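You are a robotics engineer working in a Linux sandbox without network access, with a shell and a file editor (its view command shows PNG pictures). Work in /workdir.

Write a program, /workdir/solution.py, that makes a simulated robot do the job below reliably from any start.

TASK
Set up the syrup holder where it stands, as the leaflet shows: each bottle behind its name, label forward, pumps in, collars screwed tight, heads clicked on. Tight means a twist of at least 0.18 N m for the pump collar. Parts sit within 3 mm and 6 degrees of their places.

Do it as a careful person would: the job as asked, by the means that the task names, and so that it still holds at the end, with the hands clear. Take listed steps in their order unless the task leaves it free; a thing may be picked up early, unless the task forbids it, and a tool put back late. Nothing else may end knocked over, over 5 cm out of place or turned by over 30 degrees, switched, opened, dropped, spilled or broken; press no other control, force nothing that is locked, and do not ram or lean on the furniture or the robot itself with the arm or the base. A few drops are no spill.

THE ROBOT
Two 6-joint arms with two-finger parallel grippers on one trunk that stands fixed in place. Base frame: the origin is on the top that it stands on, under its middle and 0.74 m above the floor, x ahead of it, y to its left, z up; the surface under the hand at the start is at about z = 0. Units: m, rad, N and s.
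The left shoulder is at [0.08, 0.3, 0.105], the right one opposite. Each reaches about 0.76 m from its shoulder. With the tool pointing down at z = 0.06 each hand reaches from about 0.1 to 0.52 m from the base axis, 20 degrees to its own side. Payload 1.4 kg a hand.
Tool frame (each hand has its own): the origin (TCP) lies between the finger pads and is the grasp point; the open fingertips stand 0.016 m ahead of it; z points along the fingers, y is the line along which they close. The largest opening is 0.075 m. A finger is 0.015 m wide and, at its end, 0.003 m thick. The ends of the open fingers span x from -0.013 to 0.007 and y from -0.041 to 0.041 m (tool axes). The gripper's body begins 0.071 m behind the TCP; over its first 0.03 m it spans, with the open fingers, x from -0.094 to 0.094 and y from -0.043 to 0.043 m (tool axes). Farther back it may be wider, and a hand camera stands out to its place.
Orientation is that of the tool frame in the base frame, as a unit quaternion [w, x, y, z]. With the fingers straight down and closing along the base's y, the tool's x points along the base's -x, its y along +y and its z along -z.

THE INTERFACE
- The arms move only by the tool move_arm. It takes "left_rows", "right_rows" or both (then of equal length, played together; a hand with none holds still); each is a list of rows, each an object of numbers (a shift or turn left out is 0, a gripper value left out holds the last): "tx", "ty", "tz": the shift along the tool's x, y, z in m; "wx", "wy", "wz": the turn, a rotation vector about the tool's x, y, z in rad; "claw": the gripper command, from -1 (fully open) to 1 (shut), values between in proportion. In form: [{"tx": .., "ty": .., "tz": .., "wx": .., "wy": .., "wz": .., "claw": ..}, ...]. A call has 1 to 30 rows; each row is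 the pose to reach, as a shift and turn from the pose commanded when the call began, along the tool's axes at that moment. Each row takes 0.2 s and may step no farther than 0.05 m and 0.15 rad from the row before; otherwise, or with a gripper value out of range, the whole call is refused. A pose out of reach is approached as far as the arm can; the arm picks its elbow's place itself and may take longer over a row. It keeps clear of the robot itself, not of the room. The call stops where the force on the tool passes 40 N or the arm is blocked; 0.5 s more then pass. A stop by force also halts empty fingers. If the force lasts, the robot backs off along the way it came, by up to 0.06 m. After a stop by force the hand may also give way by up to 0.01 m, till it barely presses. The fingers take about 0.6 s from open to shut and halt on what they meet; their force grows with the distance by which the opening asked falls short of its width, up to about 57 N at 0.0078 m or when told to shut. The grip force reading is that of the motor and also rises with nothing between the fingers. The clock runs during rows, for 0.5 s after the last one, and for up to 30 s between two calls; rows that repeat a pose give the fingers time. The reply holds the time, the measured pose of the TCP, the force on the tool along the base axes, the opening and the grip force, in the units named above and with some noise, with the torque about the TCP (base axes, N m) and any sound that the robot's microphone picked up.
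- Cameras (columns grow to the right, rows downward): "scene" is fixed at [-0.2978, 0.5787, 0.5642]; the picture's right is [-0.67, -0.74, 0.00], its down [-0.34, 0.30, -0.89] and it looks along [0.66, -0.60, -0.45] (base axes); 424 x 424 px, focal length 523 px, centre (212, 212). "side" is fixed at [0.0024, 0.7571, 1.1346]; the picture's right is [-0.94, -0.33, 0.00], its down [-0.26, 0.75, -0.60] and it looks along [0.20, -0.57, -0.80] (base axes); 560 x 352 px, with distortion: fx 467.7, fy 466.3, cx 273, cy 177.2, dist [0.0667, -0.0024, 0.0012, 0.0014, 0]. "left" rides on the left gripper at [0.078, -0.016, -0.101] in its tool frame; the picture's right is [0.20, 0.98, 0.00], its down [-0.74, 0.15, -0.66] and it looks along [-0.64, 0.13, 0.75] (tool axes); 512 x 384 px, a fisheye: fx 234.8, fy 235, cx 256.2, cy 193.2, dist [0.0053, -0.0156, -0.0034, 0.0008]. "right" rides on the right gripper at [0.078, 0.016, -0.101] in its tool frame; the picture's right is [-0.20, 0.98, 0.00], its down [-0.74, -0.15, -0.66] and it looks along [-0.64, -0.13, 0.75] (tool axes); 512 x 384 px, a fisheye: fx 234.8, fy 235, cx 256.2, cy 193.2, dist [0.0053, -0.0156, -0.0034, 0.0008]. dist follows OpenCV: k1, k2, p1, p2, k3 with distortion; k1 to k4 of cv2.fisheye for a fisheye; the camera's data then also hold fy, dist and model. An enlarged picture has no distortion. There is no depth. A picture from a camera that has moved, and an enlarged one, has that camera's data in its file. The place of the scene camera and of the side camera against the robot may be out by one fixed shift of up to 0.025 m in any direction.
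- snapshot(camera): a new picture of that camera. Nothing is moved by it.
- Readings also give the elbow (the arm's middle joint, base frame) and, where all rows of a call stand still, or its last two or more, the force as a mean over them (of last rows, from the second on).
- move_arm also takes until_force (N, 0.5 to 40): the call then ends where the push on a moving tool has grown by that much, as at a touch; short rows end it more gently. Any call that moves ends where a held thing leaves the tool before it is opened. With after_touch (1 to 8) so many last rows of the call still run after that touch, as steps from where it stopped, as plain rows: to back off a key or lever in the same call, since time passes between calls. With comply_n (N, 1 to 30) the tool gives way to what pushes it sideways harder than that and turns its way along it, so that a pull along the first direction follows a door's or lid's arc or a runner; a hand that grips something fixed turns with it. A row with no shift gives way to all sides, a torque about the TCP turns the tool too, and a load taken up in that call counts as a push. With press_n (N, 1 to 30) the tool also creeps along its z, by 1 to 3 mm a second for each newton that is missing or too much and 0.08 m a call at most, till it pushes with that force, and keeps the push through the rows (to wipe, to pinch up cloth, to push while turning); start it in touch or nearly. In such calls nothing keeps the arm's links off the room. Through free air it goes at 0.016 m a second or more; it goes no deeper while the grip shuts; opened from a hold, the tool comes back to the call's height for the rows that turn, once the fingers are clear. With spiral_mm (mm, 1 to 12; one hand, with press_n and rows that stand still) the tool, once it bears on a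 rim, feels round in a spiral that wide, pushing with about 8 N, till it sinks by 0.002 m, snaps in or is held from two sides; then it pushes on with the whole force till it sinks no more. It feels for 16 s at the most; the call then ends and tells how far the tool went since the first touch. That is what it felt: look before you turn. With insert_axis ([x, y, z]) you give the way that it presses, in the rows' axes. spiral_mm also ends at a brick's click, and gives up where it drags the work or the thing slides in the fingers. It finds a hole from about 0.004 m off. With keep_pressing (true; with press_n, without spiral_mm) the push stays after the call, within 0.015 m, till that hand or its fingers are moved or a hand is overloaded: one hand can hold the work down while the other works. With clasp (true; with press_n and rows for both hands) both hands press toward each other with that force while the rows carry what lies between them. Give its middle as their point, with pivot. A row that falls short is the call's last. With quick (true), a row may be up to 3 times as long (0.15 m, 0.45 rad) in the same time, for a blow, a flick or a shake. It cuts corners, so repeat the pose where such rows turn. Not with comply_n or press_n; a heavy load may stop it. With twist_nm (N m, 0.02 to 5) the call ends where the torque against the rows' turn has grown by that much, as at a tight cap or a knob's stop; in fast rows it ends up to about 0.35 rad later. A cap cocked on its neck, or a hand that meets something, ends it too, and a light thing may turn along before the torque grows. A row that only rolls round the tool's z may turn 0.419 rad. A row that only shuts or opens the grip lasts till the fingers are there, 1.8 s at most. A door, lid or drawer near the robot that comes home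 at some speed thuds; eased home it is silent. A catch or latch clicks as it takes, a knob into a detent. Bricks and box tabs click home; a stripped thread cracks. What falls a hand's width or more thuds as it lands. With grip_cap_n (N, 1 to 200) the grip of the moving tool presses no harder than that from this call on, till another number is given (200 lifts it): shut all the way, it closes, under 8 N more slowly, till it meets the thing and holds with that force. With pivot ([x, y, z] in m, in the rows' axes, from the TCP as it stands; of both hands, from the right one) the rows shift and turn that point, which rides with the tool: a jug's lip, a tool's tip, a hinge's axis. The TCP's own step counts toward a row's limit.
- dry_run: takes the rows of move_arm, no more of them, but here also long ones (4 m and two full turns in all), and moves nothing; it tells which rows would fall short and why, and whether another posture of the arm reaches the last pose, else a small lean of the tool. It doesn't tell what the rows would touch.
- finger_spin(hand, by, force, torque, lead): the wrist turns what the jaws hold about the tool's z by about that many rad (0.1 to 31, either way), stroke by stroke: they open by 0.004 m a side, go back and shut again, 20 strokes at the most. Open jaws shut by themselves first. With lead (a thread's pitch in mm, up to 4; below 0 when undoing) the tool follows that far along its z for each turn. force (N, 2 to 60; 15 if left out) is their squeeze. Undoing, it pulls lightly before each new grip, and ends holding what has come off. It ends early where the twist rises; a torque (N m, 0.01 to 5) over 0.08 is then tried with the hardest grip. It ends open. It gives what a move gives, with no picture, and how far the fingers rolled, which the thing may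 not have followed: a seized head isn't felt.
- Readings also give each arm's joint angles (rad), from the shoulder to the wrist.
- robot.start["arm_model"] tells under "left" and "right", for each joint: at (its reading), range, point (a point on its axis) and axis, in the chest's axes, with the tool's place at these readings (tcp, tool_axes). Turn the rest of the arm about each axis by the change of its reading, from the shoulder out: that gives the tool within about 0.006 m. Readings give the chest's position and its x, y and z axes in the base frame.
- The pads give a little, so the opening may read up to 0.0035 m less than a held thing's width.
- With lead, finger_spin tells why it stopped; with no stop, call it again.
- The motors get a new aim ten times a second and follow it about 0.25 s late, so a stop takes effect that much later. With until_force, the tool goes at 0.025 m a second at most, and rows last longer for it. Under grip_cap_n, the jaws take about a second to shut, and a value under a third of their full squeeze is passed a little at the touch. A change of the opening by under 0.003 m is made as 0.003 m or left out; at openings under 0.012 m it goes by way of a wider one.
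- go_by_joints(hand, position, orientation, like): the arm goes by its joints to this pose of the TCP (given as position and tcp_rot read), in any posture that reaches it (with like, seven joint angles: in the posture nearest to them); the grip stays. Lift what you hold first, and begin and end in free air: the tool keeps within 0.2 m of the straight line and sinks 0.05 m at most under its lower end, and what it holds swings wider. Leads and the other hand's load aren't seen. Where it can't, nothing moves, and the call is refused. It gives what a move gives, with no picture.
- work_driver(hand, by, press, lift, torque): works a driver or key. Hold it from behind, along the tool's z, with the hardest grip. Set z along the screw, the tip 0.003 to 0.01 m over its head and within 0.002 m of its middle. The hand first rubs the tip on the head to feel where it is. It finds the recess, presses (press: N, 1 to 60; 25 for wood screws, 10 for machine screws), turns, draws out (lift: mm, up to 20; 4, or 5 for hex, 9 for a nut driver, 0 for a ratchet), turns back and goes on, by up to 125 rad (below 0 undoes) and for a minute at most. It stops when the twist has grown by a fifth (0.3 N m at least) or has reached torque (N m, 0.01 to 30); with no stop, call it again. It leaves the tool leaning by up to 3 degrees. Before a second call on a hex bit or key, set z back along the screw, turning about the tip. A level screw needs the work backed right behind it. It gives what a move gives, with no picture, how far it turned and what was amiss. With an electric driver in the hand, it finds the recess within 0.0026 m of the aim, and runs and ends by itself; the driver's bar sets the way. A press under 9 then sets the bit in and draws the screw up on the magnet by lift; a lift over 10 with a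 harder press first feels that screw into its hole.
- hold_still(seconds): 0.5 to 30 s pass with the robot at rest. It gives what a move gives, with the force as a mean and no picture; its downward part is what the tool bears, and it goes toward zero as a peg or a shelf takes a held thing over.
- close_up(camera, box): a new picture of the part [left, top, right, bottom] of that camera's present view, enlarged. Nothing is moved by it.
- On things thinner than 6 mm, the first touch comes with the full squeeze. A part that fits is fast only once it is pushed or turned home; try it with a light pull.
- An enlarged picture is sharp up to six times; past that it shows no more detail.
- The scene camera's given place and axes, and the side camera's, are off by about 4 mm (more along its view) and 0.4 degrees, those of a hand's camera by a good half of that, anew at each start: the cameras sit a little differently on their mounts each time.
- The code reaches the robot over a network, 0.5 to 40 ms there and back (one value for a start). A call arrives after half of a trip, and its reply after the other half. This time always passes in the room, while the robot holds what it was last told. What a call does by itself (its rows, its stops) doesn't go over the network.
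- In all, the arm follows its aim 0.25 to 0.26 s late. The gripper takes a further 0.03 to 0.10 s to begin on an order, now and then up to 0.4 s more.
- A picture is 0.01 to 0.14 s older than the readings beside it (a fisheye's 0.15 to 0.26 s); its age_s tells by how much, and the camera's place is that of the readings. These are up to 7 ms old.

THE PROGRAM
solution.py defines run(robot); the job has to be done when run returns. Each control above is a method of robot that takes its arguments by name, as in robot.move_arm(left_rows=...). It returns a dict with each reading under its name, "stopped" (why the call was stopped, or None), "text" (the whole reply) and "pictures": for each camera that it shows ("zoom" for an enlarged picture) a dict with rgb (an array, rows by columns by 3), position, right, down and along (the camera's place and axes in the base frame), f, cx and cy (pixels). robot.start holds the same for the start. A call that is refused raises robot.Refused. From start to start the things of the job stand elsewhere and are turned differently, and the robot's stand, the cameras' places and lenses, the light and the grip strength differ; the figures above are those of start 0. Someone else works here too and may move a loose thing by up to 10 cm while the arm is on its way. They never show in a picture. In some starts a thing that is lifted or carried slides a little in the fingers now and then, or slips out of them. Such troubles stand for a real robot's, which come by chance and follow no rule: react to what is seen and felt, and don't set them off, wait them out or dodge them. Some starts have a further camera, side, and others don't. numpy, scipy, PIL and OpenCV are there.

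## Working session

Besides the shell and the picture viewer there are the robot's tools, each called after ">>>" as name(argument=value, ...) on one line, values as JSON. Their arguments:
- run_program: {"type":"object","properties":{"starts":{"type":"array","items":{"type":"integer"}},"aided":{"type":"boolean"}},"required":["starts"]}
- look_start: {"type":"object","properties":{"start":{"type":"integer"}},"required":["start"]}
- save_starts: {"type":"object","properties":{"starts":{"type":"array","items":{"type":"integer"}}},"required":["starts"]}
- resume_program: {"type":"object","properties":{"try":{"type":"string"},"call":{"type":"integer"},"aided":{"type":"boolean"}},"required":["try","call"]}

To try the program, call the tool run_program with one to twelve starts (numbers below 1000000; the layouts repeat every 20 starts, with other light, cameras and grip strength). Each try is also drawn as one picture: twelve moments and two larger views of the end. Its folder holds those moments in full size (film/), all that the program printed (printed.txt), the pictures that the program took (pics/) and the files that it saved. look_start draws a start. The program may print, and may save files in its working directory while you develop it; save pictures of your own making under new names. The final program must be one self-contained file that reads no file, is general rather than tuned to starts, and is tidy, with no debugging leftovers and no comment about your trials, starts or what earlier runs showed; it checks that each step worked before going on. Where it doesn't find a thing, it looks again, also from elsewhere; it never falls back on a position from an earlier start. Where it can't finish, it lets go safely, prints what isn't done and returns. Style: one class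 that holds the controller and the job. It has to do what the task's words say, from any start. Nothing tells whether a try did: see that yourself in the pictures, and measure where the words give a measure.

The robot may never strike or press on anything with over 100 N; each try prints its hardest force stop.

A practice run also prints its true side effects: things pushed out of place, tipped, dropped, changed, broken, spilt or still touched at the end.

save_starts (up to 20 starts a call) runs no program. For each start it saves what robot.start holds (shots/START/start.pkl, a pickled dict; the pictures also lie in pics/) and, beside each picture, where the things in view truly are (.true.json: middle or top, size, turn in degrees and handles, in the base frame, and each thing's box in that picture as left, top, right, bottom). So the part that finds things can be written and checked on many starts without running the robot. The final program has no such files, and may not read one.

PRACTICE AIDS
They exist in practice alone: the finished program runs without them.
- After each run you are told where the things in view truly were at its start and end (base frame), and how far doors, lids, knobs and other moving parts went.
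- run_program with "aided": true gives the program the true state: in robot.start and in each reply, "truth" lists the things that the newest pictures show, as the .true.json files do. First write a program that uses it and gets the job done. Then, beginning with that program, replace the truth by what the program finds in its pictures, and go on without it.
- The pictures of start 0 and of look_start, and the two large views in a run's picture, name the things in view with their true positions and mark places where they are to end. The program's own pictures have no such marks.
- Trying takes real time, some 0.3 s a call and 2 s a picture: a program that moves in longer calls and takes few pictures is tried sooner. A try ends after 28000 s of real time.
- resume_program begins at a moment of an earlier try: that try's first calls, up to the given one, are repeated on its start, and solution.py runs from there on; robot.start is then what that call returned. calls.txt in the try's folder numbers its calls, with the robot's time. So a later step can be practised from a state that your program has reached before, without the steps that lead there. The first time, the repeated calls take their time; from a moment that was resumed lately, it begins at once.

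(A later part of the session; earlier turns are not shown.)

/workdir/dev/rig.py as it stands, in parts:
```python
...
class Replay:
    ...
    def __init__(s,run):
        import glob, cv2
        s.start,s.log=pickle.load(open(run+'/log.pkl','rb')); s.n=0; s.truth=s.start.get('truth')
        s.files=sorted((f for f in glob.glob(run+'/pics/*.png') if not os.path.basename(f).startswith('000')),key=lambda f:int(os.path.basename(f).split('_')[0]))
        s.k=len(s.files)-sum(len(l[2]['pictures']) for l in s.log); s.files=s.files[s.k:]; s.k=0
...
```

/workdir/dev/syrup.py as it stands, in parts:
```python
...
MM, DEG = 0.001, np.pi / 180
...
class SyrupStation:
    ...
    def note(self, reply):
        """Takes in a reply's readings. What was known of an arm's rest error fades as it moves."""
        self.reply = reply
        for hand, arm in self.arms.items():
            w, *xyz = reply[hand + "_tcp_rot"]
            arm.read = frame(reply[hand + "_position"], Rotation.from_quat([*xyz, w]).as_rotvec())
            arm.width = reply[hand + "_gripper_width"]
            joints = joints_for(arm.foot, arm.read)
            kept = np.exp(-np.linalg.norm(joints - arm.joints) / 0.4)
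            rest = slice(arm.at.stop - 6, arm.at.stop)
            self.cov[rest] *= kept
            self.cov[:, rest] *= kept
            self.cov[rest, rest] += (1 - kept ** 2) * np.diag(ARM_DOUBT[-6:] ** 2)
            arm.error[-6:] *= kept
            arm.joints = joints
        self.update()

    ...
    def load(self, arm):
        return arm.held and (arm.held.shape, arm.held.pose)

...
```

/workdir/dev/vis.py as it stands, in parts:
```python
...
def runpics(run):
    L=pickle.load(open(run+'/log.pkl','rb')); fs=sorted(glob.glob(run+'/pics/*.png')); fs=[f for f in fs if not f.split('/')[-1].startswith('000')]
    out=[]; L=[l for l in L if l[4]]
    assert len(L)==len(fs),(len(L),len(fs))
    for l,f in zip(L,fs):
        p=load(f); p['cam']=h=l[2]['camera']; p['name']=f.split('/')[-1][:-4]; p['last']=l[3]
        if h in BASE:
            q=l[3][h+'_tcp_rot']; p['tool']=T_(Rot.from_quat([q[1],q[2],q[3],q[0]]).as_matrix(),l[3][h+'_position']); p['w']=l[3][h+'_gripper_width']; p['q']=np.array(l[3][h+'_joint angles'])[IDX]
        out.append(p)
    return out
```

View /workdir/runs/027_start109/film.png

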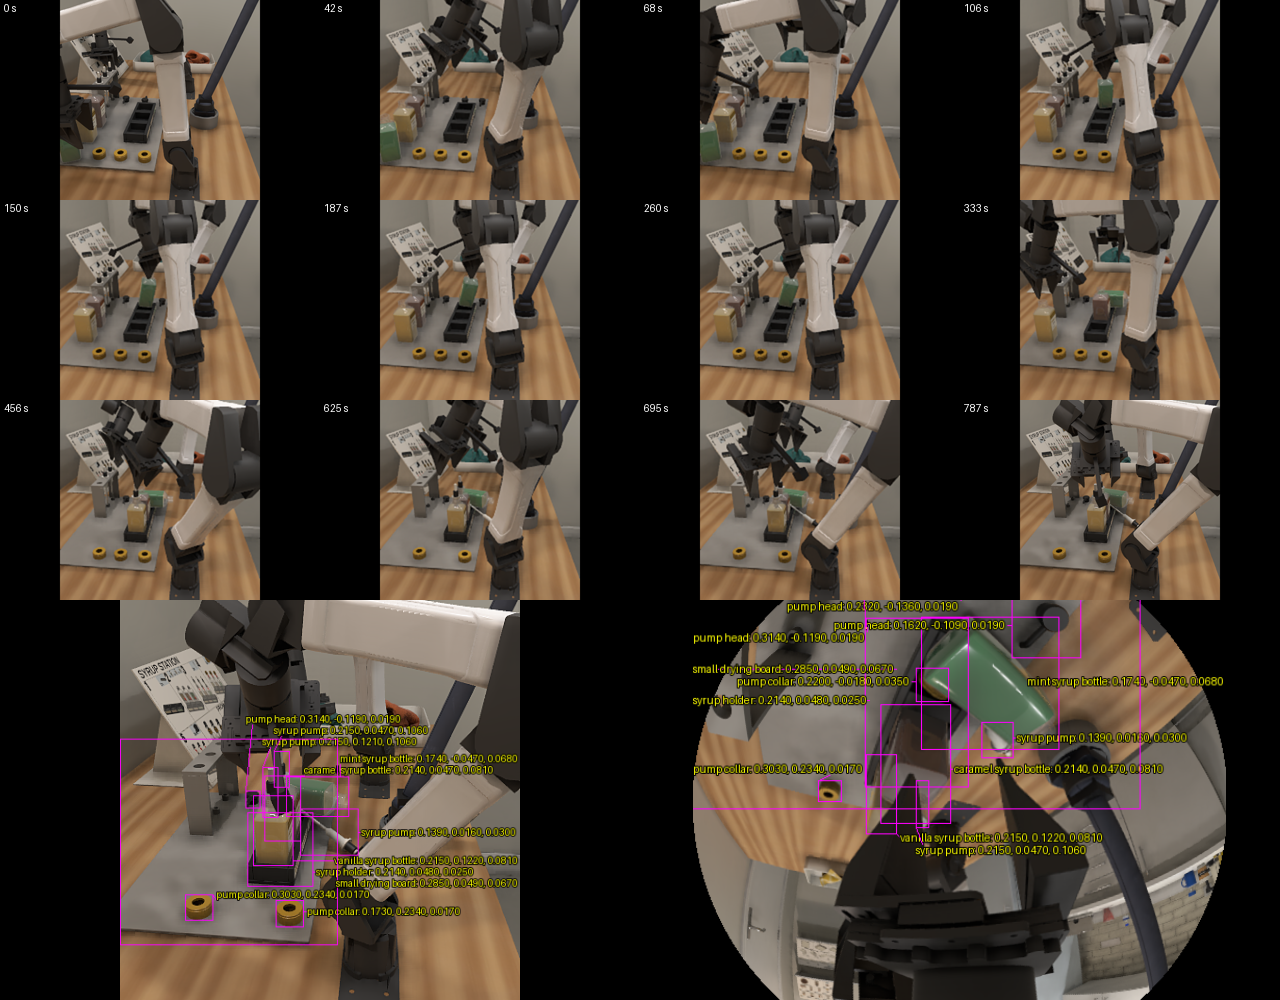

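```bash
cd /workdir/runs; show(){ grep -n "TROUBLE call $2" -B$3 -A${4:-0} 027_start$1/trace.txt | cut -d- -f2- | cut -c1-150; }; echo 101; show 101 229 14; grep -A12 "TROUBLE call 229" 027_start101/trace.txt | grep truth | cut -c1-500; echo 113; show 113 164 14;  echo 101; show 101 888 12; echo 105; show 105 704 12; grep -A16 "TROUBLE call 704" 027_start105/trace.txt | grep truth | cut -c1-500; show 105 777 14
```

```text
101
  move 216 r by [ 83.  -87.7  48.5] 9° off [ 0.9 -1.8 -1. ] [ 0.4  0.1 -0. ] F [-2.  0. -1.] w 75.0
  move 217 l by [ 144.2 -122.4   -0.4] 15° off [-2.1  3.9  0.1] [ 0.1 -0.1  0. ] F [-0.  0. -1.] w 32.2
  move 218 r by [-122.9   78.6  -17.7] 1° off [-2.7  1.7  0.6] [ 0.2 -0.1  0.2] F [1. 1. 2.] w 75.0
  look 219 l W ok pum 134:0.67
  look 220 l Z ok pum 146:0.79
  move 221 l by [ 14.7 -16.3 -17.6] 0° off [-0.  -2.5  0.9] [-0.2 -0.1  0.3] F [0. 0. 1.] w 32.2
  look 222 l Z ok pum 135:0.84
  move 223 l by [  8.3  -4.5 -11.9] 0° off [-0.1 -1.2  0.5] [-0.   0.1 -0.3] F [-1.  1.  1.] w 32.2
  look 224 l Z ok pum 121:0.88
  move 225 l by [ 1.3  2.3 -0.7] 0° off [ 1.   1.1 -1.8] [ 0.   0.3 -0.1] F [ 1. -0.  0.] w 32.2
  look 226 l Z ok pum 119:0.83
  move 227 l by [-1.5 -1.6  1.5] 0° off [-0.1 -0.5 -1.6] [ 0.2 -0.1  0.2] F [-4.  5. -3.] w 32.2
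  look 228 l Z ok pum 120:0.87
Trying again: the fingers missed the pump.
255:  TROUBLE call 229
113
  truth vani 266 75 81 y-89 t0; pump 425 -62 94 y-90 t0; cara 265 1 81 y-90 t0; pump 425 -127 94 y-90 t0; mint 266 -76 81 y-90 t0; pump 425 -192 94 y-
  err boa(-0 1 -0°) pum(-0 0) pum(-0 -0) pum(-2 2) van(-0 -1 -1°) car(-1 3 -0°) min(-1 0 -1°) col(0 1) col(1 1) col(0 2) hea(0 1 -1°) hea(0 0 -1°) hea
#### put_pump y=75 call 155 t=179
dumped s155.pkl at call 155
  take pump (413.9 -207.9 137.3 | 4.4 -6.7 -3.2) right -6/36 37/42 to (270.7 64.5 146.4 | 0.3 -0.1 47.4)
  move 156 r by [ 95.1 -95.3  -1.1] 103° off [ 1.9 -0.8  1.1] [ 0.4 -0.1  0.3] F [-1.  1. -1.] w 31.8
  move 157 l by [-23.5 107.   60.3] 29° off [0.5 2.4 0.3] [0.3 0.2 0.3] F [ 1. -1. -2.] w 75.0
  look 158 r W ok pum 149:0.38
  look 159 r Z ok pum 173:0.46
  move 160 r by [ 14.2  -1.3 -23.2] 1° off [ 0.5 -0.   2.1] [ 0.  -0.3 -0.2] F [-0.  0.  1.] w 31.8
  look 161 r Z ok pum 149:0.76
  move 162 r by [ 10.7  -2.7 -15. ] 0° off [-1.1  0.5 -0.9] [-0.4  0.1 -0. ] F [-1.  1.  1.] w 31.8
  look 163 r Z ok pum 121:0.73
Trying again: the fingers missed the pump.
193:  TROUBLE call 164
101
  take head (279.8 -116.9 8.7 | -0.1 -0.7 89.3) right 109/48 19/47 to (262.5 127.3 188.7 | 0.0 0.0 -0.8)
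  move 878 r by [   3.1 -105.9 -174.2] 20° off [-0.7 -1.6 -0. ] [-0.   0.  -0.3] F [0. 1. 1.] w 43.7
  move 879 l by [ 37.9 176.2 -22.6] 75° off [0.3 0.2 1.5] [ 0.3 -0.3 -0. ] F [3. 0. 2.] w 75.0
  look 880 r W ok hea 36:0.89
  look 881 r Z ok hea 36:0.81
  move 882 r by [ -6.8  19.2 -17.8] 1° off [1.9 0.8 0.4] [ 0.1 -0.2  0.1] F [ 0. -1.  2.] w 43.7
  look 883 r Z ok hea 28:0.89
  move 884 r by [ -4.9   9.9 -10.2] 0° off [-1.1  0.3 -1.3] [ 0.   0.3 -0.2] F [ 2. -2. -1.] w 43.7
  look 885 r Z ok hea 22:0.86
  move 887 r by [ 0.  0. 20.] 0° off [-0.7 -1.  -0.1] [ 0.1 -0.  -0.2] F [-1. -0. -1.] w 26.7
  look 888 r Z ok  held(276.6 -116.6 28.9 | 0.3 -0.9 89.7)
Trying again: the head slipped.
1241:  TROUBLE call 888
105
  take head (288.4 -166.4 8.6 | -0.0 -0.8 90.3) right 109/41 19/40 to (267.0 78.3 189.0 | 0.0 0.0 -0.4)
  move 694 r by [  74.7 -118.9 -179.4] 26° off [0.3 0.4 1.5] [-0.3  0.1 -0.2] F [-0.  1.  1.] w 44.1
  move 695 l by [-10.5 203.6  11.3] 61° off [-1.6  2.1  1.9] [-0.  -0.6  0.1] F [1. 1. 1.] w 75.0
  look 696 r W ok hea 42:0.88
  look 697 r Z ok hea 42:0.88
  move 698 r by [ -7.1  15.1 -20.7] 1° off [-0.4 -0.5 -1.2] [-0.1  0.1  0.2] F [ 0. -1.  1.] w 44.1
  look 699 r Z ok hea 34:0.85
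  move 700 r by [-3.  10.1 -9.8] 1° off [-0.3 -0.1 -0.5] [0.1 0.4 0. ] F [ 0. -1.  0.] w 44.1
  look 701 r Z ok hea 29:0.76
  move 703 r by [ 0.  0. 20.] 0° off [-0.7 -0.4 -0.4] [ 0.  -0.1  0.2] F [ 0. -0. -1.] w 26.8
  look 704 r Z ok  held(287.1 -164.7 28.7 | -0.2 0.1 91.2)
Trying again: the head slipped.
975:  TROUBLE call 704
  truth vani 266 76 81 y-92 t0; pump 265 -74 106 y-61 t0; cara 265 0 81 y-93 t0; pump 264 0 106 y-65 t0; mint 265 -75 81 y-93 t0; pump 266 76 106 y-112 t0; coll 265 -75 143 y137 t0; head 194 -161 19 y-82 t0; coll 265 0 143 y96 t0; head 281 -185 39 y0 t0; coll 266 76 143 y82 t0; head 361 -166 19 y18 t0; smal 335 0 67 y-90 t0; hold 265 0 25 y-90 t0
  look 768 r Z ok hea 50:0.94
   ! 769 move_arm None ["right hand out of reach, approached as far as the arm can: row 1 (row 1: the arm would meet the robot's body; short by 0.004 
  move 769 r by [ 20.3   1.  -21. ] 0° off [-20.3  -1.1  21. ] [-0.  -0.  -0.5] F [-2.  0.  1.] w 43.9
  look 770 r Z ok hea 50:0.92
   ! 771 move_arm None ["right hand out of reach, approached as far as the arm can: row 1 (row 1: the arm would meet the robot's body; short by 0.005 
  move 771 r by [ 20.5   1.1 -21. ] 0° off [-20.5  -1.1  21. ] [-0.  -0.  -0.4] F [-1.  0.  1.] w 43.9
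  look 772 r Z ok hea 50:0.90
   ! 773 move_arm None ["right hand out of reach, approached as far as the arm can: row 1 (row 1: the arm would meet the robot's body; short by 0.005 
  move 773 r by [ 20.6   1.2 -21. ] 0° off [-20.6  -1.2  21. ] [-0.1  0.1 -0.3] F [-1.  1.  1.] w 43.9
  look 774 r Z ok hea 50:0.92
   ! 775 move_arm None ["right hand out of reach, approached as far as the arm can: row 1 (row 1: the arm would meet the robot's body; short by 0.005 
  move 775 r by [ 20.7   1.2 -21.1] 0° off [-20.7  -1.2  21. ] [-0.1  0.  -0.3] F [-1. -0. -0.] w 43.9
  look 776 r Z ok hea 50:0.92
Trying again: the fingers missed the head.
1088:  TROUBLE call 777
```

```bash
cd /workdir/runs; export OMP_NUM_THREADS=1; cat > ../dev/q3.py <<'E'
from rig import *
import collections,glob,re
C=collections.Counter()
for run in sorted(glob.glob('/workdir/runs/027_*')):
    st,log=pickle.load(open(run+'/log.pkl','rb'))
    last=None
    for n,(name,k,r) in enumerate(log,1):
        for l in r['text'].split('\n'):
            if 'out of reach' in l:
                why=re.sub(r'[\d.]+ (m|rad)','',l.split('(row')[1][3:60]); h=l.split()[0]
                if last!=why: print(run[-3:],n,h,why,np.round(r[h+'_position'],3),np.round(r[h+'_joint angles'],2))
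                last=why
            elif l.startswith('heard') or 'leaves' in l or 'left the' in l or 'slip' in l: C[run[-3:]+l[:50]]+=1
        if r['stopped'] and 'torque' not in r['stopped']: print(run[-3:],n,r['stopped'][:100])
    if run.endswith('101'): print([ (log[n][2]['left_gripper_width'],log[n][2]['left_grip_force'],log[n][2]['t']) for n in range(226,232)])
    if run.endswith('113'): print([ (log[n][2]['right_gripper_width'],log[n][2]['right_grip_force'],log[n][2]['t']) for n in range(162,167)])
print(C)
E
cd ../dev; python q3.py; grep -A14 "TROUBLE call 229" ../runs/027_start101/trace.txt | grep truth | cut -c1-400;  grep -B3 "move 216" ../runs/027_start101/trace.txt | cut -c1-200; grep "  take" ../runs/027_start105/trace.txt | tail -4
```

```text
100 984 right  joint 4 at its end (1 is at the shoulder); short by 0.00 [0.26  0.018 0.223] [1.22 0.37 0.   1.04 1.53 2.25 0.98]
101 61 left  joint 4 at its end (1 is at the shoulder); short by 0.00 [0.444 0.246 0.139] [ 0.06  0.46  0.    1.2   1.53  1.14 -1.83]
101 63 left  joint 4 at its end (1 is at the shoulder); short by 0.01 [0.444 0.246 0.145] [ 0.06  0.44  0.    1.19  1.53  1.14 -1.84]
#### put_pump y=75 call 215 t=289
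dumped s215.pkl at call 215
  take pump (423.0 -8.1 134.0 | -1.3 1.1 0.4) left -39/44 -20/42 to (262.8 126.6 145.9 | 0.2 -0.1 19.6)
  move 216 r by [ 83.  -87.7  48.5] 9° off [ 0.9 -1.8 -1. ] [ 0.4  0.1 -0. ] F [-2.  0. -1.] w 75.0
  take head (215.2 -155.7 9.3 | -0.4 -0.1 8.9) right 1/43 -8/42 to (268.5 3.2 187.5 | 0.0 0.0 -1.0)
  take head (216.2 -156.0 9.2 | -0.6 -0.1 9.1) right 2/43 -8/42 to (269.1 4.3 187.9 | 0.0 0.0 -0.9)
  take head (216.7 -155.4 9.3 | -0.7 -0.1 9.2) right 2/43 -7/42 to (269.2 5.2 188.0 | 0.0 0.0 -0.8)
  take head (217.0 -155.6 9.3 | -0.7 -0.2 9.3) right 2/43 -7/42 to (269.4 4.9 187.9 | 0.0 0.0 -0.7)Traceback (most recent call last):
  File "/workdir/dev/q3.py", line 15, in <module>
    if run.endswith('101'): print([ (log[n][2]['left_gripper_width'],log[n][2]['left_grip_force'],log[n][2]['t']) for n in range(226,232)])
                                     ~~~~~~~~~^^^^^^^^^^^^^^^^^^^^^^
KeyError: 'left_gripper_width'
```

```bash
cd /workdir/dev; export OMP_NUM_THREADS=1; sed -i "s/log\[n\]\[2\]\['left_gripper_width'\],log\[n\]\[2\]\['left_grip_force'\],log\[n\]\[2\]\['t'\]/log[n][2].get('left_gripper_width'),log[n][2].get('left_grip_force'),log[n][2].get('t')/; s/log\[n\]\[2\]\['right_gripper_width'\],log\[n\]\[2\]\['right_grip_force'\],log\[n\]\[2\]\['t'\]/log[n][2].get('right_gripper_width'),log[n][2].get('right_grip_force'),log[n][2].get('t')/" q3.py; python q3.py | cut -c1-330;  grep -A24 "TROUBLE call 229" ../runs/027_start101/trace.txt | grep truth | cut -c1-400
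```

```text
100 984 right  joint 4 at its end (1 is at the shoulder); short by 0.00 [0.26  0.018 0.223] [1.22 0.37 0.   1.04 1.53 2.25 0.98]
101 61 left  joint 4 at its end (1 is at the shoulder); short by 0.00 [0.444 0.246 0.139] [ 0.06  0.46  0.    1.2   1.53  1.14 -1.83]
101 63 left  joint 4 at its end (1 is at the shoulder); short by 0.01 [0.444 0.246 0.145] [ 0.06  0.44  0.    1.19  1.53  1.14 -1.84]
[(0.0322, 0.0, 303.8), (None, None, None), (0.0251, 54.1, 305.6), (0.0449, 0.1, 307.2), (0.0449, 0.0, 308.9), (0.0449, 0.0, 310.2)]
105 761 right  the arm would meet the robot's body; short by  an [ 0.193 -0.165  0.054] [ 1.3  -0.46  0.    2.55  0.81  2.33  0.8 ]
108 79 left  the arm can't take that pose from this posture; short by [ 0.266 -0.059  0.145] [1.06 0.32 0.   1.39 1.01 1.63 0.15]
108 94 left : joint 4 at its end (1 is at the shoulder); short by 0.0 [0.404 0.028 0.165] [0.78 0.64 0.   0.83 1.55 2.1  1.33]
108 97 left  joint 4 at its end (1 is at the shoulder); short by 0.00 [0.404 0.028 0.159] [0.78 0.64 0.   0.85 1.54 2.11 1.37]
108 103 left  joint 4 at its end (1 is at the shoulder); short by 0.01 [0.402 0.033 0.162] [0.79 0.6  0.   0.91 1.53 2.15 1.5 ]
108 123 left  the arm can't take that pose from this posture; short by [0.397 0.036 0.136] [0.68 0.39 0.   1.33 1.02 1.7  0.32]
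109 63 left : joint 4 at its end (1 is at the shoulder); short by 0.0 [ 0.221 -0.042  0.183] [ 1.06  0.35  0.    1.17  1.52  1.15 -1.63]
109 64 left  joint 4 at its end (1 is at the shoulder); short by 0.00 [ 0.22  -0.042  0.179] [ 1.06  0.35  0.    1.19  1.52  1.15 -1.68]
109 100 left  joint 4, 6 at its end (1 is at the shoulder); short by 0 [ 0.213 -0.039  0.175] [ 1.07  0.3   0.    1.28  1.52  1.17 -2.01]
109 277 stopped in row 3 (left hand): the arm was blocked; the commanded pose is now the measured one
113 512 stopped in row 5 (right hand): the force on the tool passed its limit at 40 N (the readings are from
[(None, None, None), (0.0204, 50.6, 194.1), (0.0203, 50.6, 195.5), (0.0453, 0.4, 197.0), (0.0453, 0.2, 198.8)]
Counter({'100heard: snap': 3, '101heard: snap': 3, '106heard: snap': 3, '108heard: snap': 3, '112heard: snap': 3, '105heard: snap': 1, '113heard: snap': 1})
  truth vani 266 124 81 y-90 t0; pump 425 -12 94 y-95 t1; cara 266 49 81 y-90 t0; pump 425 -77 94 y-90 t0; mint 266 -26 81 y-90 t0; pump 425 -142 94 y-90 t0; coll 214 246 17 y165 t0; head 219 -116 19 y9 t0; coll 291 235 17 y90 t0; head 282 -136 19 y0 t0; coll 353 235 17 y90 t0; head 344 -136 19 y0 t0; smal 335 50 67 y-90 t0; hold 265 50 25 y-90 t0
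```

```bash
cd /workdir/runs; show(){ grep -n "TROUBLE call $2" -B$3 -A${4:-0} 027_start$1/trace.txt | cut -d- -f2- | cut -c1-150; }; show 113 357 9;  grep -A24 "TROUBLE call 357" 027_start113/trace.txt | grep truth | cut -c1-500; show 113 405 7; show 113 453 7; grep -n "####\|  take\|tight \|  err" 027_start113/trace.txt | sed -n '18,60p' | cut -c1-230
```

```text
  move 349 r by [ -0.4   6.4 -13.5] 0° off [ 0.1  0.3 -0.1] [ 0.4 -0.2 -0.2] F [1. 1. 0.] w 49.0
  look 350 r Z ok van 28:0.32 min 31:0.39 col 63:0.76
  move 352 r by [-5.1  6.8 -4. ] 120° off [ 1.9 -0.4  3.9] [ 0.4 -0.4  0.3] F [-3. -3.  1.] w 37.8
  screw 119 torque -0.01
  move 354 r by [ 4.5 -7.2  2.7] 120° off [-0.6 -0.9 -1.5] [-0.2  0.3 -0. ] F [-2.  0. -2.] w 48.8
  look 355 r Z ok van 29:0.41 col 61:0.30
  move 356 r by [ 1.2 -0.1 -1.6] 0° off [ 0.4  1.4 -0.1] [ 0.1 -0.  -0.2] F [2. 2. 2.] w 48.8
  look 357 r Z ok van 29:0.41 col 61:0.30
Trying again: the collar is not where it was.
431:  TROUBLE call 357
  truth vani 266 75 81 y-89 t0; pump 266 -77 106 y-142 t0; cara 265 1 81 y-90 t0; pump 266 2 106 y-80 t0; mint 266 -76 81 y-90 t0; pump 265 75 106 y-59 t0; coll 267 -76 160 y94 t15; head 220 -186 19 y0 t0; coll 291 185 17 y90 t0; head 282 -186 19 y0 t0; coll 353 185 17 y90 t0; head 344 -186 19 y0 t0; hold 265 0 25 y-90 t0; smal 335 0 67 y-90 t0
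  look 400 r Z ok col 34:0.29
  move 401 r by [ 60.4 116.5 -13.5] 56° off [-3.6 -1.1 -1.2] [0.4 0.1 0.3] F [-2. -1. -2.] w 48.8
  move 402 l by [  -4.6 -146.5   35.9] 32° off [ 0.5 -2.4  1.9] [-0.3  0.2 -0.1] F [ 3. -1.  4.] w 75.0
  look 403 r Z ok col 62:0.31
  move 404 r by [  1.9   9.  -22.7] 0° off [ 0.9 -0.2  0.7] [ 0.2 -0.1 -0.1] F [1. 1. 3.] w 48.8
  look 405 r Z ok van 35:0.40 col 63:0.30
Trying again: the collar is not where it was.
490:  TROUBLE call 405
  look 448 r Z ok col 34:0.29
  move 449 r by [ 59.2 118.4 -11.7] 56° off [-2.6  0.4  0.4] [-0.2 -0.1 -0.1] F [-1. -1. -2.] w 48.8
  move 450 l by [ -25.9 -144.8   -1.9] 36° off [-0.5  0.1  0.7] [-0.2  0.2  0.1] F [0. 0. 1.] w 75.0
  look 451 r Z ok col 62:0.27
  move 452 r by [  1.2   8.1 -25. ] 0° off [1.9 0.6 0. ] [0.  0.1 0.2] F [1. 0. 2.] w 48.8
  look 453 r Z ok pum 70:0.44 van 35:0.31 col 63:0.29
Trying again: the collar is not where it was.
549:  TROUBLE call 453
346:  take pump (422.3 -78.3 135.0 | 0.1 -0.2 -2.9) right 27/36 35/36 to (262.2 -83.4 146.8 | -0.1 0.4 6.2)
384:  err boa(-0 -0 -0°) pum(0 0) pum(-1 -0) pum(0 0) van(0 1 0°) car(-0 0 -0°) min(0 1 0°) col(0 0) col(-0 -0) col(-0 1) hea(0 -0 -1°) hea(0 -0 -1°) hea(0 -0 -1°)
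385:#### put_collar y=-75 call 318 t=353
387:  take collar (218.1 190.7 9.3 | 0.3 0.0 46.0) left -104/33 -42/33 to (262.7 -84.3 141.9 | -0.0 -0.4 107.3)
413:  err boa(-1 0 0°) pum(-1 1) pum(-1 -0) pum(0 0) van(0 1 0°) car(-0 0 -0°) min(-0 0 0°) col(0 -1) col(0 -0) col(1 0) hea(-0 0 -1°) hea(-0 1 -0°) hea(-0 0 -1°)
414:#### tighten y=-75 call 342 t=393
1005:  err boa(1 2 0°) pum(-1 0) pum(-1 -1) pum(-1 -0) van(4 -1 -1°) car(0 -0 -0°) min(2 3 -0°) col(-0 1) col(-0 2) col(-1 2) hea(2 2 -1°) hea(2 2 -0°) hea(1 2 -0°)
1006:  tight False 1028 (-0.7 2.8 115.0 | -0.2 4.7 1.2)
1007:#### put_collar y=0 call 693 t=865
1009:  take collar (299.4 175.1 8.9 | 0.1 0.5 7.2) left -53/26 -52/26 to (264.3 -8.0 142.5 | -0.3 0.0 6.6)
1062:  err boa(1 0 -0°) pum(-1 -0) pum(-1 -1) pum(-1 0) van(1 -0 -1°) car(0 -0 -1°) min(0 2 0°) col(-1 -0) col(2 -0) col(-1 -0) hea(0 0 -1°) hea(0 1 -0°) hea(0 1 -2°)
1063:#### tighten y=0 call 726 t=905
1513:  err boa(1 -0 0°) pum(-1 0) pum(-0 -2) pum(-1 -0) van(-0 -1 0°) car(-1 3 0°) min(0 2 0°) col(-1 -1) col(-0 -0) col(-1 -0) hea(2 -0 -0°) hea(2 -2 0°) hea(2 0 -1°)
1514:  tight False 746 (-4.2 5.1 111.5 | -3.3 8.1 0.0)
1515:#### put_collar y=75 call 937 t=1182
1517:  take collar (361.7 172.8 8.7 | 0.2 0.0 40.9) left -39/26 -52/26 to (268.7 66.3 141.5 | -0.1 -0.3 27.0)
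1575:  err boa(1 0 0°) pum(-1 0) pum(-5 6) pum(-2 2) van(1 -0 0°) car(-1 2 1°) min(0 2 0°) col(-1 -0) col(-1 0) col(-1 -0) hea(1 0 -1°) hea(0 -1 -1°) hea(1 1 -1°)
1576:#### tighten y=75 call 973 t=1220
2007:  err boa(0 -1 -1°) pum(-2 0) pum(-5 6) pum(3 0) van(5 2 -1°) car(-1 1 -0°) min(-1 2 -1°) col(-1 -1) col(3 1) col(-2 -0) hea(-1 -2 -1°) hea(-2 -1 -1°) hea(-1 -1 -2°)
2008:  tight False 751 (3.5 2.0 117.5 | 4.3 1.2 -0.1)
2009:#### put_head y=75 call 1172 t=1483
2011:  take head (211.3 -175.7 9.5 | -0.1 -1.0 86.7) right 115/34 25/33 to (271.5 67.4 187.2 | 0.0 0.0 -4.1)
2068:  err boa(-1 1 0°) pum(-2 0) pum(-2 5) pum(-0 0) van(4 2 -1°) car(-1 1 -0°) min(-1 2 -1°) col(-1 -1) col(-1 0) col(-2 -0) hea(1 0 0°) hea(-1 -0 1°) hea(1 -0 -0°)
2069:#### put_head y=0 call 1208 t=1538
2071:  take head (274.7 -178.1 9.9 | -0.5 -0.8 87.1) right 106/34 15/33 to (263.7 2.2 186.5 | 0.0 0.0 -5.0)
```

```bash
cd /workdir/runs; sed -n 386,424p 027_start113/trace.txt | cut -c1-130 | grep -v "truth\|err"; echo ......; sed -n 1063,1200p 027_start113/trace.txt | grep -n "screw\|!\|move" | sed -n '22,62p' | cut -c1-130; grep -h "  tight " 027_*/trace.txt
```

```text
dumped s318.pkl at call 318
  take collar (218.1 190.7 9.3 | 0.3 0.0 46.0) left -104/33 -42/33 to (262.7 -84.3 141.9 | -0.0 -0.4 107.3)
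  move 319 l by [  59.1  160.4 -188.4] 42° off [ 0.6 -1.4  0.1] [-0.1 -0.4  0.2] F [ 1. -0.  0.] w 52.9
  move 320 r by [   3.5 -181.6    3.7] 20° off [ 0.1 -0.7  1.6] [ 0.1 -0.1 -0.2] F [0. 0. 0.] w 75.0
  look 321 l W ok col 84:1.00
  look 322 l Z ok col 84:0.88
  move 323 l by [ -2.4 -14.3 -21. ] 1° off [ 0.  -1.1  1. ] [-0.5  0.1  0. ] F [-0.  1.  1.] w 52.9
  look 324 l Z ok col 84:0.83
  move 325 l by [ -1.3  -7.9 -14.3] 1° off [ 0.5 -1.6 -0.3] [0.1 0.1 0. ] F [1. 2. 2.] w 52.9
  look 326 l Z ok col 84:0.88
  move 328 l by [ 0.  0. 50.] 0° off [-0.4  0.3 -1.5] [ 0.1  0.2 -0.1] F [-0. -1. -0.] w 35.2
  look 329 l Z ok col 64:0.81 held(216.7 186.5 58.4 | 0.3 -1.0 45.6)
  move 330 l by [  36.9 -273.5  142.1] 62° off [ 1.7 -0.9  0.8] [-0.2 -0.3 -0.2] F [-2.  8. -7.] w 35.2
  look 331 l W ok col 64:1.00 held(265.7 -84.3 199.9 | -0.5 -0.6 107.1)
  look 332 l Z ok col 63:0.98 held(265.7 -84.4 200.0 | -0.5 -0.3 106.9)
  move 333 l by [ -2.8   0.5 -15.3] 1° off [-0.4 -0.1 -2.9] [0.5 0.3 0.4] F [ 0. -1.  1.] w 35.2
  look 334 l Z ok col 64:1.00 held(262.0 -83.7 181.9 | 0.1 -0.7 107.4)
  look 335 r Z ok min 20:0.15 held(261.8 -83.9 182.0 | 0.1 -0.7 107.4)
  off [ 0.8  0.8 40.3]
  move 336 l by [  1.   -0.1 -23.3] 0° off [-0.3 -0.2  4.2] [-0.8 -0.4  0.1] F [-1. -1.  1.] w 35.2
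  look 337 l Z ok col 51:0.96 held(262.8 -85.4 162.5 | -0.2 0.5 107.0)
  look 338 r Z ok  held(262.1 -85.2 162.6 | -0.3 0.5 107.0)
  off [-0.5  0.8 21. ]
  move 339 l by [  0.7   0.5 -20.9] 1° off [ 1.  -2.8  9. ] [-1.3 -0.7 -0.1] F [-1. -0.  5.] w 35.2
  move 341 l by [-16.   14.9  33.5] 0° off [ 0.3  3.1 -8.5] [ 1.2  0.7 -0.1] F [ 0.  1. -2.] w 52.4
  look 342 l Z ok col 63:0.94
#### tighten y=-75 call 342 t=393
dumped s342.pkl at call 342
  move 343 l by [-75.4 107.6  83.2] 22° off [-0.3 -0.9 -0.2] [-0.1 -0.3  0.6] F [ 1.  0. -1.] w 75.0
  move 344 r by [ 25.7 181.2   7.3] 48° off [-0.8  0.9  1.7] [ 0.1 -0.2 -0. ] F [-4. -5. -7.] w 49.0
  move 345 l by [ 66.7  42.7 -42.9] 31° off [-1.2 -0.4 -1. ] [ 0.2  0.6 -0.1] F [ 1. -1.  2.] w 75.0
  look 346 r Z ok col 62:0.71
  move 347 r by [ -1.7   6.8 -24.9] 0° off [-0.3 -1.4 -0.5] [-0.1  0.2  0.2] F [3. 1. 1.] w 49.0
  look 348 r Z ok col 63:0.75
  move 349 r by [ -0.4   6.4 -13.5] 0° off [ 0.1  0.3 -0.1] [ 0.4 -0.2 -0.2] F [1. 1. 0.] w 49.0
  look 350 r Z ok van 28:0.32 min 31:0.39 col 63:0.76
  move 352 r by [-5.1  6.8 -4. ] 120° off [ 1.9 -0.4  3.9] [ 0.4 -0.4  0.3] F [-3. -3.  1.] w 37.8
......
29:  move 743 r by [-7.4  5.  -4. ] 120° off [-0.2 -1.1  2.4] [ 0.2 -0.8  0.2] F [-0. -3.  0.] w 35.7
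30:  screw 119 torque 0.08
31:   ! 744 move_arm None ['stops so far: 1, the hardest at 40 N']
32:   ! 745 move_arm None ['stops so far: 1, the hardest at 40 N']
33:  move 745 r by [ 6.9 -5.   4.3] 120° off [-0.8  0.7 -0.4] [-0.1  0.3 -0.4] F [-2. -1. -2.] w 48.8
35:   ! 747 move_arm None ['stops so far: 1, the hardest at 40 N']
36:  move 747 r by [ 4.7 -4.3  2.8] 1° off [ 0.7  1.5 -1. ] [0.3 0.1 0.1] F [-4. -3. -3.] w 48.8
38:   ! 749 move_arm None ['stops so far: 1, the hardest at 40 N']
39:  move 749 r by [-3.8  0.7 -1.8] 0° off [-0.5 -0.2 -0.7] [ 0.1  0.  -0. ] F [2. 2. 0.] w 48.8
41:   ! 751 move_arm None ['stops so far: 1, the hardest at 40 N']
42:   ! 752 move_arm None ['stops so far: 1, the hardest at 40 N']
43:  move 752 r by [-7.8  7.7 -4. ] 120° off [-0.4 -0.5  2.4] [-0.1 -0.3  0.5] F [-0. -2.  0.] w 35.7
44:  screw 119 torque 0.08
45:   ! 753 move_arm None ['stops so far: 1, the hardest at 40 N']
46:   ! 754 move_arm None ['stops so far: 1, the hardest at 40 N']
47:  move 754 r by [ 8.4 -6.5  2.1] 120° off [-0.1 -0.4 -0.8] [-0.1  0.  -0.6] F [-2. -1. -1.] w 48.8
49:   ! 756 move_arm None ['stops so far: 1, the hardest at 40 N']
50:  move 756 r by [-0.4  0.9 -0.9] 1° off [0.6 0.5 0.5] [-0.2  0.   0.2] F [-1. -1. -0.] w 48.8
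52:   ! 758 move_arm None ['stops so far: 1, the hardest at 40 N']
53:   ! 759 move_arm None ['stops so far: 1, the hardest at 40 N']
54:  move 759 r by [-9.2  5.9 -4. ] 120° off [ 0.4 -2.1  2.7] [ 0.4 -0.5  0.5] F [ 0. -3.  0.] w 35.5
55:  screw 119 torque 0.06
56:   ! 760 move_arm None ['stops so far: 1, the hardest at 40 N']
57:   ! 761 move_arm None ['stops so far: 1, the hardest at 40 N']
58:  move 761 r by [ 8.4 -5.3  3.3] 120° off [ 0.6  0.4 -1.5] [ 0.4  0.2 -0.4] F [-6. -4. -5.] w 48.6
60:   ! 763 move_arm None ['stops so far: 1, the hardest at 40 N']
61:  move 763 r by [-0.5 -0.7 -0.2] 1° off [-1.1 -0.2  0.9] [-0.1  0.4  0.2] F [-0. -2. -1.] w 48.6
63:   ! 765 move_arm None ['stops so far: 1, the hardest at 40 N']
64:   ! 766 move_arm None ['stops so far: 1, the hardest at 40 N']
65:  move 766 r by [-9.   7.2 -4. ] 120° off [ 0.9 -0.9  2.7] [ 0.  -0.9  0.4] F [ 2. -1.  1.] w 35.5
66:  screw 119 torque 0.13
67:   ! 767 move_arm None ['stops so far: 1, the hardest at 40 N']
68:   ! 768 move_arm None ['stops so far: 1, the hardest at 40 N']
69:  move 768 r by [ 7.6 -5.9  1.7] 120° off [-2.2  0.2 -1.8] [ 0.3  0.4 -0.3] F [-2. -2. -1.] w 48.4
71:   ! 770 move_arm None ['stops so far: 1, the hardest at 40 N']
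72:  move 770 r by [ 2.5 -0.3  0.4] 0° off [ 0.3  0.7 -0.3] [-0.   0.   0.4] F [-1. -1. -1.] w 48.4
74:   ! 772 move_arm None ['stops so far: 1, the hardest at 40 N']
75:  move 772 r by [ 1.1 -2.5  2.8] 0° off [ 0.7  0.4 -1. ] [-0.1  0.  -0. ] F [-1.  0.  0.] w 48.4
77:   ! 774 move_arm None ['stops so far: 1, the hardest at 40 N']
78:   ! 775 move_arm None ['stops so far: 1, the hardest at 40 N']
79:  move 775 r by [-10.5   3.4  -4. ] 92° off [-0.1 -0.8  2.2] [ 0.5 -0.9  0. ] F [-1. -1.  0.] w 35.4
  tight False 753 (0.6 1.0 118.7 | 2.3 1.3 -0.1)
  tight False 754 (0.7 0.2 118.2 | 3.3 1.1 -0.1)
  tight True 737 (1.0 0.1 117.5 | 2.6 1.7 -0.1)
  tight True 733 (0.4 1.6 117.0 | 0.6 4.7 -0.1)
  tight True 756 (1.1 0.6 117.9 | 2.6 1.1 -0.1)
  tight False 756 (1.1 0.6 119.0 | 2.8 2.8 -0.2)
  tight True 737 (1.0 1.4 116.6 | 1.1 3.9 -0.1)
  tight True 737 (1.3 0.3 117.8 | 1.2 -0.4 -0.0)
  tight False 750 (1.7 0.3 118.1 | 4.0 1.7 -0.1)
  tight True 733 (0.5 0.2 118.0 | 2.0 2.6 -0.1)
  tight False 769 (0.3 0.5 119.3 | 1.3 0.4 -0.5)
  tight True 746 (2.8 1.1 118.9 | 2.1 -0.0 -0.0)
  tight False 747 (0.3 2.2 116.2 | -0.0 4.0 -0.1)
  tight False 748 (-1.7 3.4 117.9 | 0.3 2.3 -0.1)
  tight True 736 (1.8 0.8 117.2 | 3.2 1.2 -0.1)
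  tight False 746 (-0.9 1.4 117.4 | 0.2 2.0 -0.0)
  tight False 751 (-0.4 1.0 117.9 | -0.6 1.6 -0.0)
  tight True 734 (0.3 0.2 119.2 | 1.5 0.7 -0.1)
  tight False 1028 (-0.7 2.8 115.0 | -0.2 4.7 1.2)
  tight False 746 (-4.2 5.1 111.5 | -3.3 8.1 0.0)
  tight False 751 (3.5 2.0 117.5 | 4.3 1.2 -0.1)
```

```bash
cd /workdir/dev; cat > q4.py <<'E'
from rig import *
import glob
for run in sorted(glob.glob('/workdir/runs/027_*'))[:8]:
    st,log=pickle.load(open(run+'/log.pkl','rb'))
    ns=[n for n,l in enumerate(log) if 'twist_nm' in l[1]]
    groups=[[ns[0]]] if ns else []
    for a,b in zip(ns,ns[1:]):
        if b-a>25: groups.append([])
        groups[-1].append(b)
    for g in groups[:2]:
        out=[]; tot=0
        for n in g:
            k,r=log[n][1:]; h='left' if 'left_rows' in k else 'right'; p=log[n-1][2]
            q=lambda r:Rotation.from_quat(np.roll(r[h+'_tcp_rot'],-1)); d=-(q(r)*q(p).inv()).as_rotvec()[2]/DEG; tot+=d
            if 'twist_nm' not in log[n-1][1]: out.append('|%.2f'%p[h+'_torque'][2])
            out.append('%d%s%.2f'%(round(d),'S' if r['stopped'] else ':',r[h+'_torque'][2]))
        i=[j for j,o in enumerate(out) if 'S' in o]
        print(run[-3:],h[0],'F%.0f'%r[h+'_grip_force'],' '.join(out[max(0,(i or [9])[0]-4):][:24]))
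E
python q4.py
```

```text
100 l F56 |-0.02 130:0.05 |-0.04 42:-0.01 37S0.04 1S-0.02 0S0.02 1S-0.01 0S0.03 1S0.02 0S0.03 1S0.03 1S0.07 |-0.01 1S0.01 0S0.07 0S0.02 0S0.02 0S0.02 0S0.09 0S0.02 0S0.06 0S0.05 |-0.05
100 l F57 |-0.01 90:0.03 30:0.08 |-0.02 10S0.02 0S0.07 0S0.04 0S0.09 1S0.04 0S0.03 0S0.05 0S0.02 0S0.00 |-0.02 1S0.04 1S0.04 0S0.04 0S0.07 0S0.04 0S0.02 0S0.07 0S0.05 0S-0.01 |-0.04
101 r F54 |0.00 92:0.04 28:0.05 |-0.01 14S0.09 1:0.32
101 l F53 |0.02 130:-0.02 |-0.02 41:0.03 44S0.05 1S0.03 0S0.06 0S0.07 0S0.04 0S0.00 1S-0.01 1S0.02 1:0.25 |0.03 1S-0.05 1S0.04 0S0.03 0S0.03 0S-0.02 0S0.10 0S0.05 0S0.01 0S0.08 |0.01
105 r F56 |-0.03 93:0.05 26:0.09 |-0.02 13S-0.04 1S-0.02 0S0.03 0S0.06 0S0.05 0S0.05 0S0.06 0S0.03 0S0.07 |-0.01 1S0.00 1S0.02 1S-0.10 1:0.18 2:0.37
105 l F57 |-0.01 92:0.11 28:0.10 |-0.05 11S0.03 1S0.03 1S0.05 0S0.07 0S-0.07 0S0.08 0S0.01 0S0.07 0S0.01 |0.03 2S-0.03 2:0.19 2:0.48
106 r F50 |0.00 130:0.04 |0.00 43:0.03 42S0.11 1:0.32
106 l F48 |0.01 130:0.05 |-0.02 41:0.06 40S0.07 0S0.08 0S0.04 0S0.07 0S0.01 0S0.08 0S0.06 0S0.07 0S0.05 |-0.02 2S0.04 1S-0.03 1S-0.01 0S0.07 0S0.07 0S0.08 0S0.07 0S0.09 0S0.09 |-0.03
108 r F50 |-0.02 93:0.15 27:0.09 |0.00 11S0.00 1S0.02 1S0.02 0S0.11 0S0.04 0S0.01 0S0.00 0S0.05 0S0.07 |0.01 0S0.05 1S0.06 0S0.04 0S0.07 0S0.07 0S0.07 0S0.08 0S0.06 0S0.05 |-0.02
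108 r F51 |0.00 92:0.05 28:0.06 |0.06 15S0.03 1S0.05 1S0.05 0S0.05 0S0.02 0S0.03 0S0.07 0S0.03 0S0.04 |0.00 1S0.03 1S0.07 0S0.07 0S0.11 0S0.03 0S-0.01 0S0.03 0S0.12 0S0.05 |0.02
112 r F60 |-0.04 129:0.04 |0.03 42:0.07 44S0.05 1S0.01 0S0.03 0S0.02 0S0.05 0S0.06 0S0.05 0S0.01 0S0.07 |-0.01 1S0.06 1S0.01 0S0.07 0S0.08 0S0.09 0S0.05 0S0.04 0S0.03 0S0.08 |0.02
112 r F58 |-0.02 129:0.00 |-0.03 43:0.10 45S0.09 1S0.03 0S0.05 0S0.05 0S0.03 0S0.00 0S0.02 0S0.02 0S0.00 |-0.02 1S0.00 1S0.03 0S0.01 0S0.06 0S0.04 0S0.06 0S0.08 0S0.01 0S0.05 |0.02
113 r F51 
113 r F50 |0.04 120:0.07 |-0.04 17S-0.04 3:0.03 3:0.05 3:0.01 3:0.02 3:0.05 3:0.03 3:0.05 3:0.05 |0.00 120:-0.01 |-0.05 119:0.07 |-0.01 119:0.03 |-0.06 51:0.01 67:0.04 1:0.11 |0.00 66:0.12
```

```bash
cd /workdir/runs; sed -n '/#### put_head y=-75/,$p' 027_start100/trace.txt | cut -c1-120 | sed -n '3p;12,62p'; echo; sed -n '/#### put_head y=0/,$p' 027_start113/trace.txt | grep -v "stops so far" | cut -c1-120 | sed -n '13,44p'
```

```text
  take head (347.0 -66.0 9.0 | -0.1 -0.7 90.3) right 83/43 -7/42 to (266.3 26.9 187.6 | 0.0 0.0 -0.2)
  look 879 r Z ok hea 33:0.64 held(348.7 -60.2 25.3 | -10.8 -1.5 91.4)
  move 880 r by [-90.3  96.4 180.1] 92° off [-0.3 -1.1 -0.5] [-0.  -0.7 -0.2] F [-0. -3. -3.] w 26.9
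  look 881 r W ok hea 33:0.82 held(268.7 25.2 203.0 | -0.8 -1.4 -0.8)
  look 882 r Z ok hea 32:0.88 held(269.7 25.7 202.8 | -1.2 -3.7 -0.9)
  move 883 r by [ -2.6   1.8 -10.3] 4° off [ 0.4 -0.6 -0.3] [ 0.1  0.1 -0.4] F [-0. -7. -5.] w 26.9
  look 884 r Z ok hea 33:0.91 held(266.5 25.9 192.7 | 0.0 -1.5 -0.4)
  look 885 l Z ok hea 17:0.18 held(267.5 25.9 192.3 | -0.0 -1.5 -0.4)
  off [ 0.8 -0.1  5.4]
  move 887 r by [ 0.8  0.7 -9.3] 1° off [-0.8  0.3  4.1] [ 0.5 -0.3  0.3] F [-1. -1.  1.] w 26.9
  press 888 6 [-0.  6. 10.]
  look 889 r Z ok hea 34:0.94 held(266.8 26.6 186.4 | -0.4 -0.7 0.3)
  look 890 l Z ok  held(267.1 26.7 186.3 | -0.4 -0.6 0.3)
  off [ 0.3  0.4 -0.6]
  press 891 0 [ 1. -2. -0.]
  move 892 r by [ 0.3 -0.5  5.2] 1° off [-0.7 -0.7 -1.3] [-0.4  0.2  0.3] F [-1. -3. -2.] w 26.9
  look 893 r Z ok hea 33:0.97 held(265.7 25.9 189.8 | 0.0 0.1 0.3)
  look 894 l Z ok  held(265.9 25.8 189.7 | -0.0 0.1 0.3)
  off [-0.6 -0.2  2.8]
  move 895 r by [ 2.2  0.2 -6.8] 0° off [-0.5  0.7  3.2] [ 0.6  0.  -0.1] F [-1. -2. -4.] w 26.9
  press 896 6 [-1. -3.  4.]
  look 897 r Z ok hea 33:0.97 held(267.7 26.7 186.2 | 0.0 -0.8 -0.3)
  look 898 l Z ok  held(267.7 26.7 186.2 | 0.0 -0.8 -0.3)
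  off [ 1.1  0.8 -0.8]
  press 899 0 [-1. -1. -0.]
  move 900 r by [-1.3 -0.8  5. ] 1° off [-0.3 -0.5 -0.5] [ 0.2  0.3 -0. ] F [ 1. -3. -2.] w 26.9
  look 901 r Z ok hea 33:0.97 held(266.3 24.9 190.8 | 0.4 -0.4 -0.1)
  look 902 l Z ok col 16:0.38 hea 15:0.13 held(266.7 24.8 190.7 | 0.4 -0.4 -0.1)
  off [-0.1 -1.   3.8]
  move 904 r by [ 1.5  1.1 -7.9] 1° off [-1.2 -0.6  3.3] [ 0.3 -0.4  0.4] F [-1. -3. -0.] w 26.9
  press 905 6 [1. 2. 7.]
  look 906 r Z ok hea 33:0.97 held(266.4 25.6 186.1 | -0.6 -0.2 0.9)
  look 907 l Z ok  held(266.6 25.7 186.1 | -0.6 -0.2 0.9)
  off [-0.2 -0.2 -0.8]
  press 908 0 [0. 3. 2.]
  move 909 r by [0.  0.7 5.3] 1° off [-2.3 -0.9 -1. ] [-0.2  0.5 -0. ] F [-1. -3. -2.] w 26.9
  look 910 r Z ok hea 33:0.97 held(263.7 25.1 189.9 | 0.6 0.0 0.1)
  look 911 l Z ok col 15:0.40 held(263.8 25.1 189.9 | 0.6 0.0 0.1)
  off [-3.3 -0.6  3.1]
  move 912 r by [3.  0.7 1.8] 1° off [-0.4 -0.1 -0.4] [0.  0.3 0. ] F [-0.  0. -0.] w 26.9
  look 913 r Z ok hea 32:0.97 held(266.3 25.8 191.4 | 0.3 -0.2 -0.0)
  look 914 l Z ok hea 15:0.13 held(266.5 25.8 191.3 | 0.3 -0.2 -0.0)
  off [-0.6  0.1  4.5]
  move 916 r by [ 2.1 -0.  -8.5] 0° off [0.9 0.5 3.3] [ 0.5 -0.5 -0. ] F [-1. -1. -1.] w 26.9
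  press 917 6 [-2. -2.  4.]
  look 918 r Z ok hea 32:0.97 held(269.9 25.9 186.0 | -0.6 -0.3 0.0)
  look 919 l Z ok hea 17:0.06 held(269.8 25.9 186.1 | -0.5 -0.3 0.0)
  off [ 2.7  0.2 -0.9]
  press 920 0 [0. 0. 1.]
  move 921 r by [-4.3 -0.3  6.1] 1° off [-0.7 -0.2 -0.3] [-0.2  0.4 -0.2] F [0. 1. 0.] w 26.9
  look 922 r Z ok hea 32:0.97 held(266.7 24.8 190.8 | 0.4 0.1 -0.6)
  look 923 l Z ok hea 15:0.27 held(266.9 24.8 190.7 | 0.4 0.1 -0.6)

  look 1219 r Z ok hea 24:1.00 held(272.3 -176.9 28.5 | 0.8 -1.4 87.6)
  move 1220 r by [-18.6 184.6 176.4] 92° off [ 0.8 -0.9  1.2] [-0.2 -0.2 -0.1] F [-1. -5. -6.] w 26.8
  look 1221 r W ok pum 88:0.26 hea 35:1.00 held(265.9 -0.4 204.7 | -0.3 0.7 -5.2)
  look 1222 r Z ok pum 82:0.15 hea 35:1.00 held(266.1 -0.3 204.8 | -0.3 0.7 -5.1)
  move 1223 r by [ -0.8  -0.2 -13. ] 1° off [-0.1  0.2 -1. ] [-0.2  0.3 -0. ] F [1. 2. 2.] w 26.8
  look 1224 r Z ok pum 42:0.26 hea 35:1.00 held(263.8 0.3 190.7 | 0.4 0.1 -4.0)
  look 1225 l Z ok hea 46:0.78 held(261.6 -0.1 191.7 | 1.0 0.4 -3.5)
  off [-2.9 -0.1  4.5]
  move 1226 r by [ 2.5 -0.1  0.4] 1° off [ 0.7 -0.2 -0.4] [-0.1 -0.  -0. ] F [-0. -0. -2.] w 26.8
  look 1227 r Z ok pum 44:0.23 hea 35:1.00 held(265.8 -0.4 191.9 | -0.2 0.1 -4.3)
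  look 1228 l Z ok hea 48:0.77 held(265.5 -0.4 191.9 | -0.3 0.1 -4.3)
  off [ 1.2 -0.2  4.7]
  move 1230 r by [ 0.6  0.2 -8.6] 0° off [-0.5  0.5  5.3] [ 1.  -0.7  0. ] F [-1.  0.  0.] w 26.8
  press 1231 6 [1. 1. 6.]
  look 1232 r Z ok pum 42:0.10 hea 35:1.00 held(265.9 0.3 188.6 | -0.7 -1.2 -4.5)
  look 1233 l Z ok hea 48:0.79 held(266.0 0.2 188.6 | -0.8 -1.3 -4.5)
  off [1.7 0.2 1.4]
  press 1234 0 [-2. -6. -6.]
  move 1235 r by [-1.6  0.7  2.7] 2° off [-2.  -1.9  0.1] [ 0.4 -0.1  0. ] F [-0. -2. -3.] w 26.8
  look 1236 r Z ok pum 42:0.14 hea 35:1.00 held(262.3 -2.2 191.4 | 0.1 -0.2 -4.3)
  look 1237 l Z ok pum 23:0.43 hea 47:0.77 held(262.4 -2.2 191.3 | 0.1 -0.3 -4.3)
  off [-1.5 -2.6  4.2]
  move 1238 r by [1.7 2.6 0.8] 0° off [ 0.1  1.2 -0.2] [-0.2  0.1  0.1] F [-0. -2. -2.] w 26.8
  look 1239 r Z ok pum 42:0.24 hea 35:1.00 held(263.7 1.6 191.9 | 0.2 0.2 -4.1)
  look 1240 l Z ok hea 47:0.77 held(263.8 1.6 191.9 | 0.2 0.1 -4.1)
  off [-0.5  1.2  4.8]
  move 1241 r by [ 0.4 -1.2  0.2] 0° off [-0.   0.7  0. ] [-0.1  0.2  0.1] F [-1. -0. -1.] w 26.8
  look 1242 r Z ok pum 43:0.21 hea 35:1.00 held(264.0 1.2 192.1 | 0.2 0.2 -4.1)
  look 1243 l Z ok hea 47:0.77 held(263.8 1.1 192.1 | 0.1 0.1 -4.1)
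  off [-0.6  0.7  5. ]
  move 1245 r by [ 2.1 -0.9 -9. ] 0° off [0.6 0.1 5.1] [ 0.8 -0.9 -0.3] F [-2. -2. -1.] w 26.8
  press 1246 6 [-0. -1.  5.]
```

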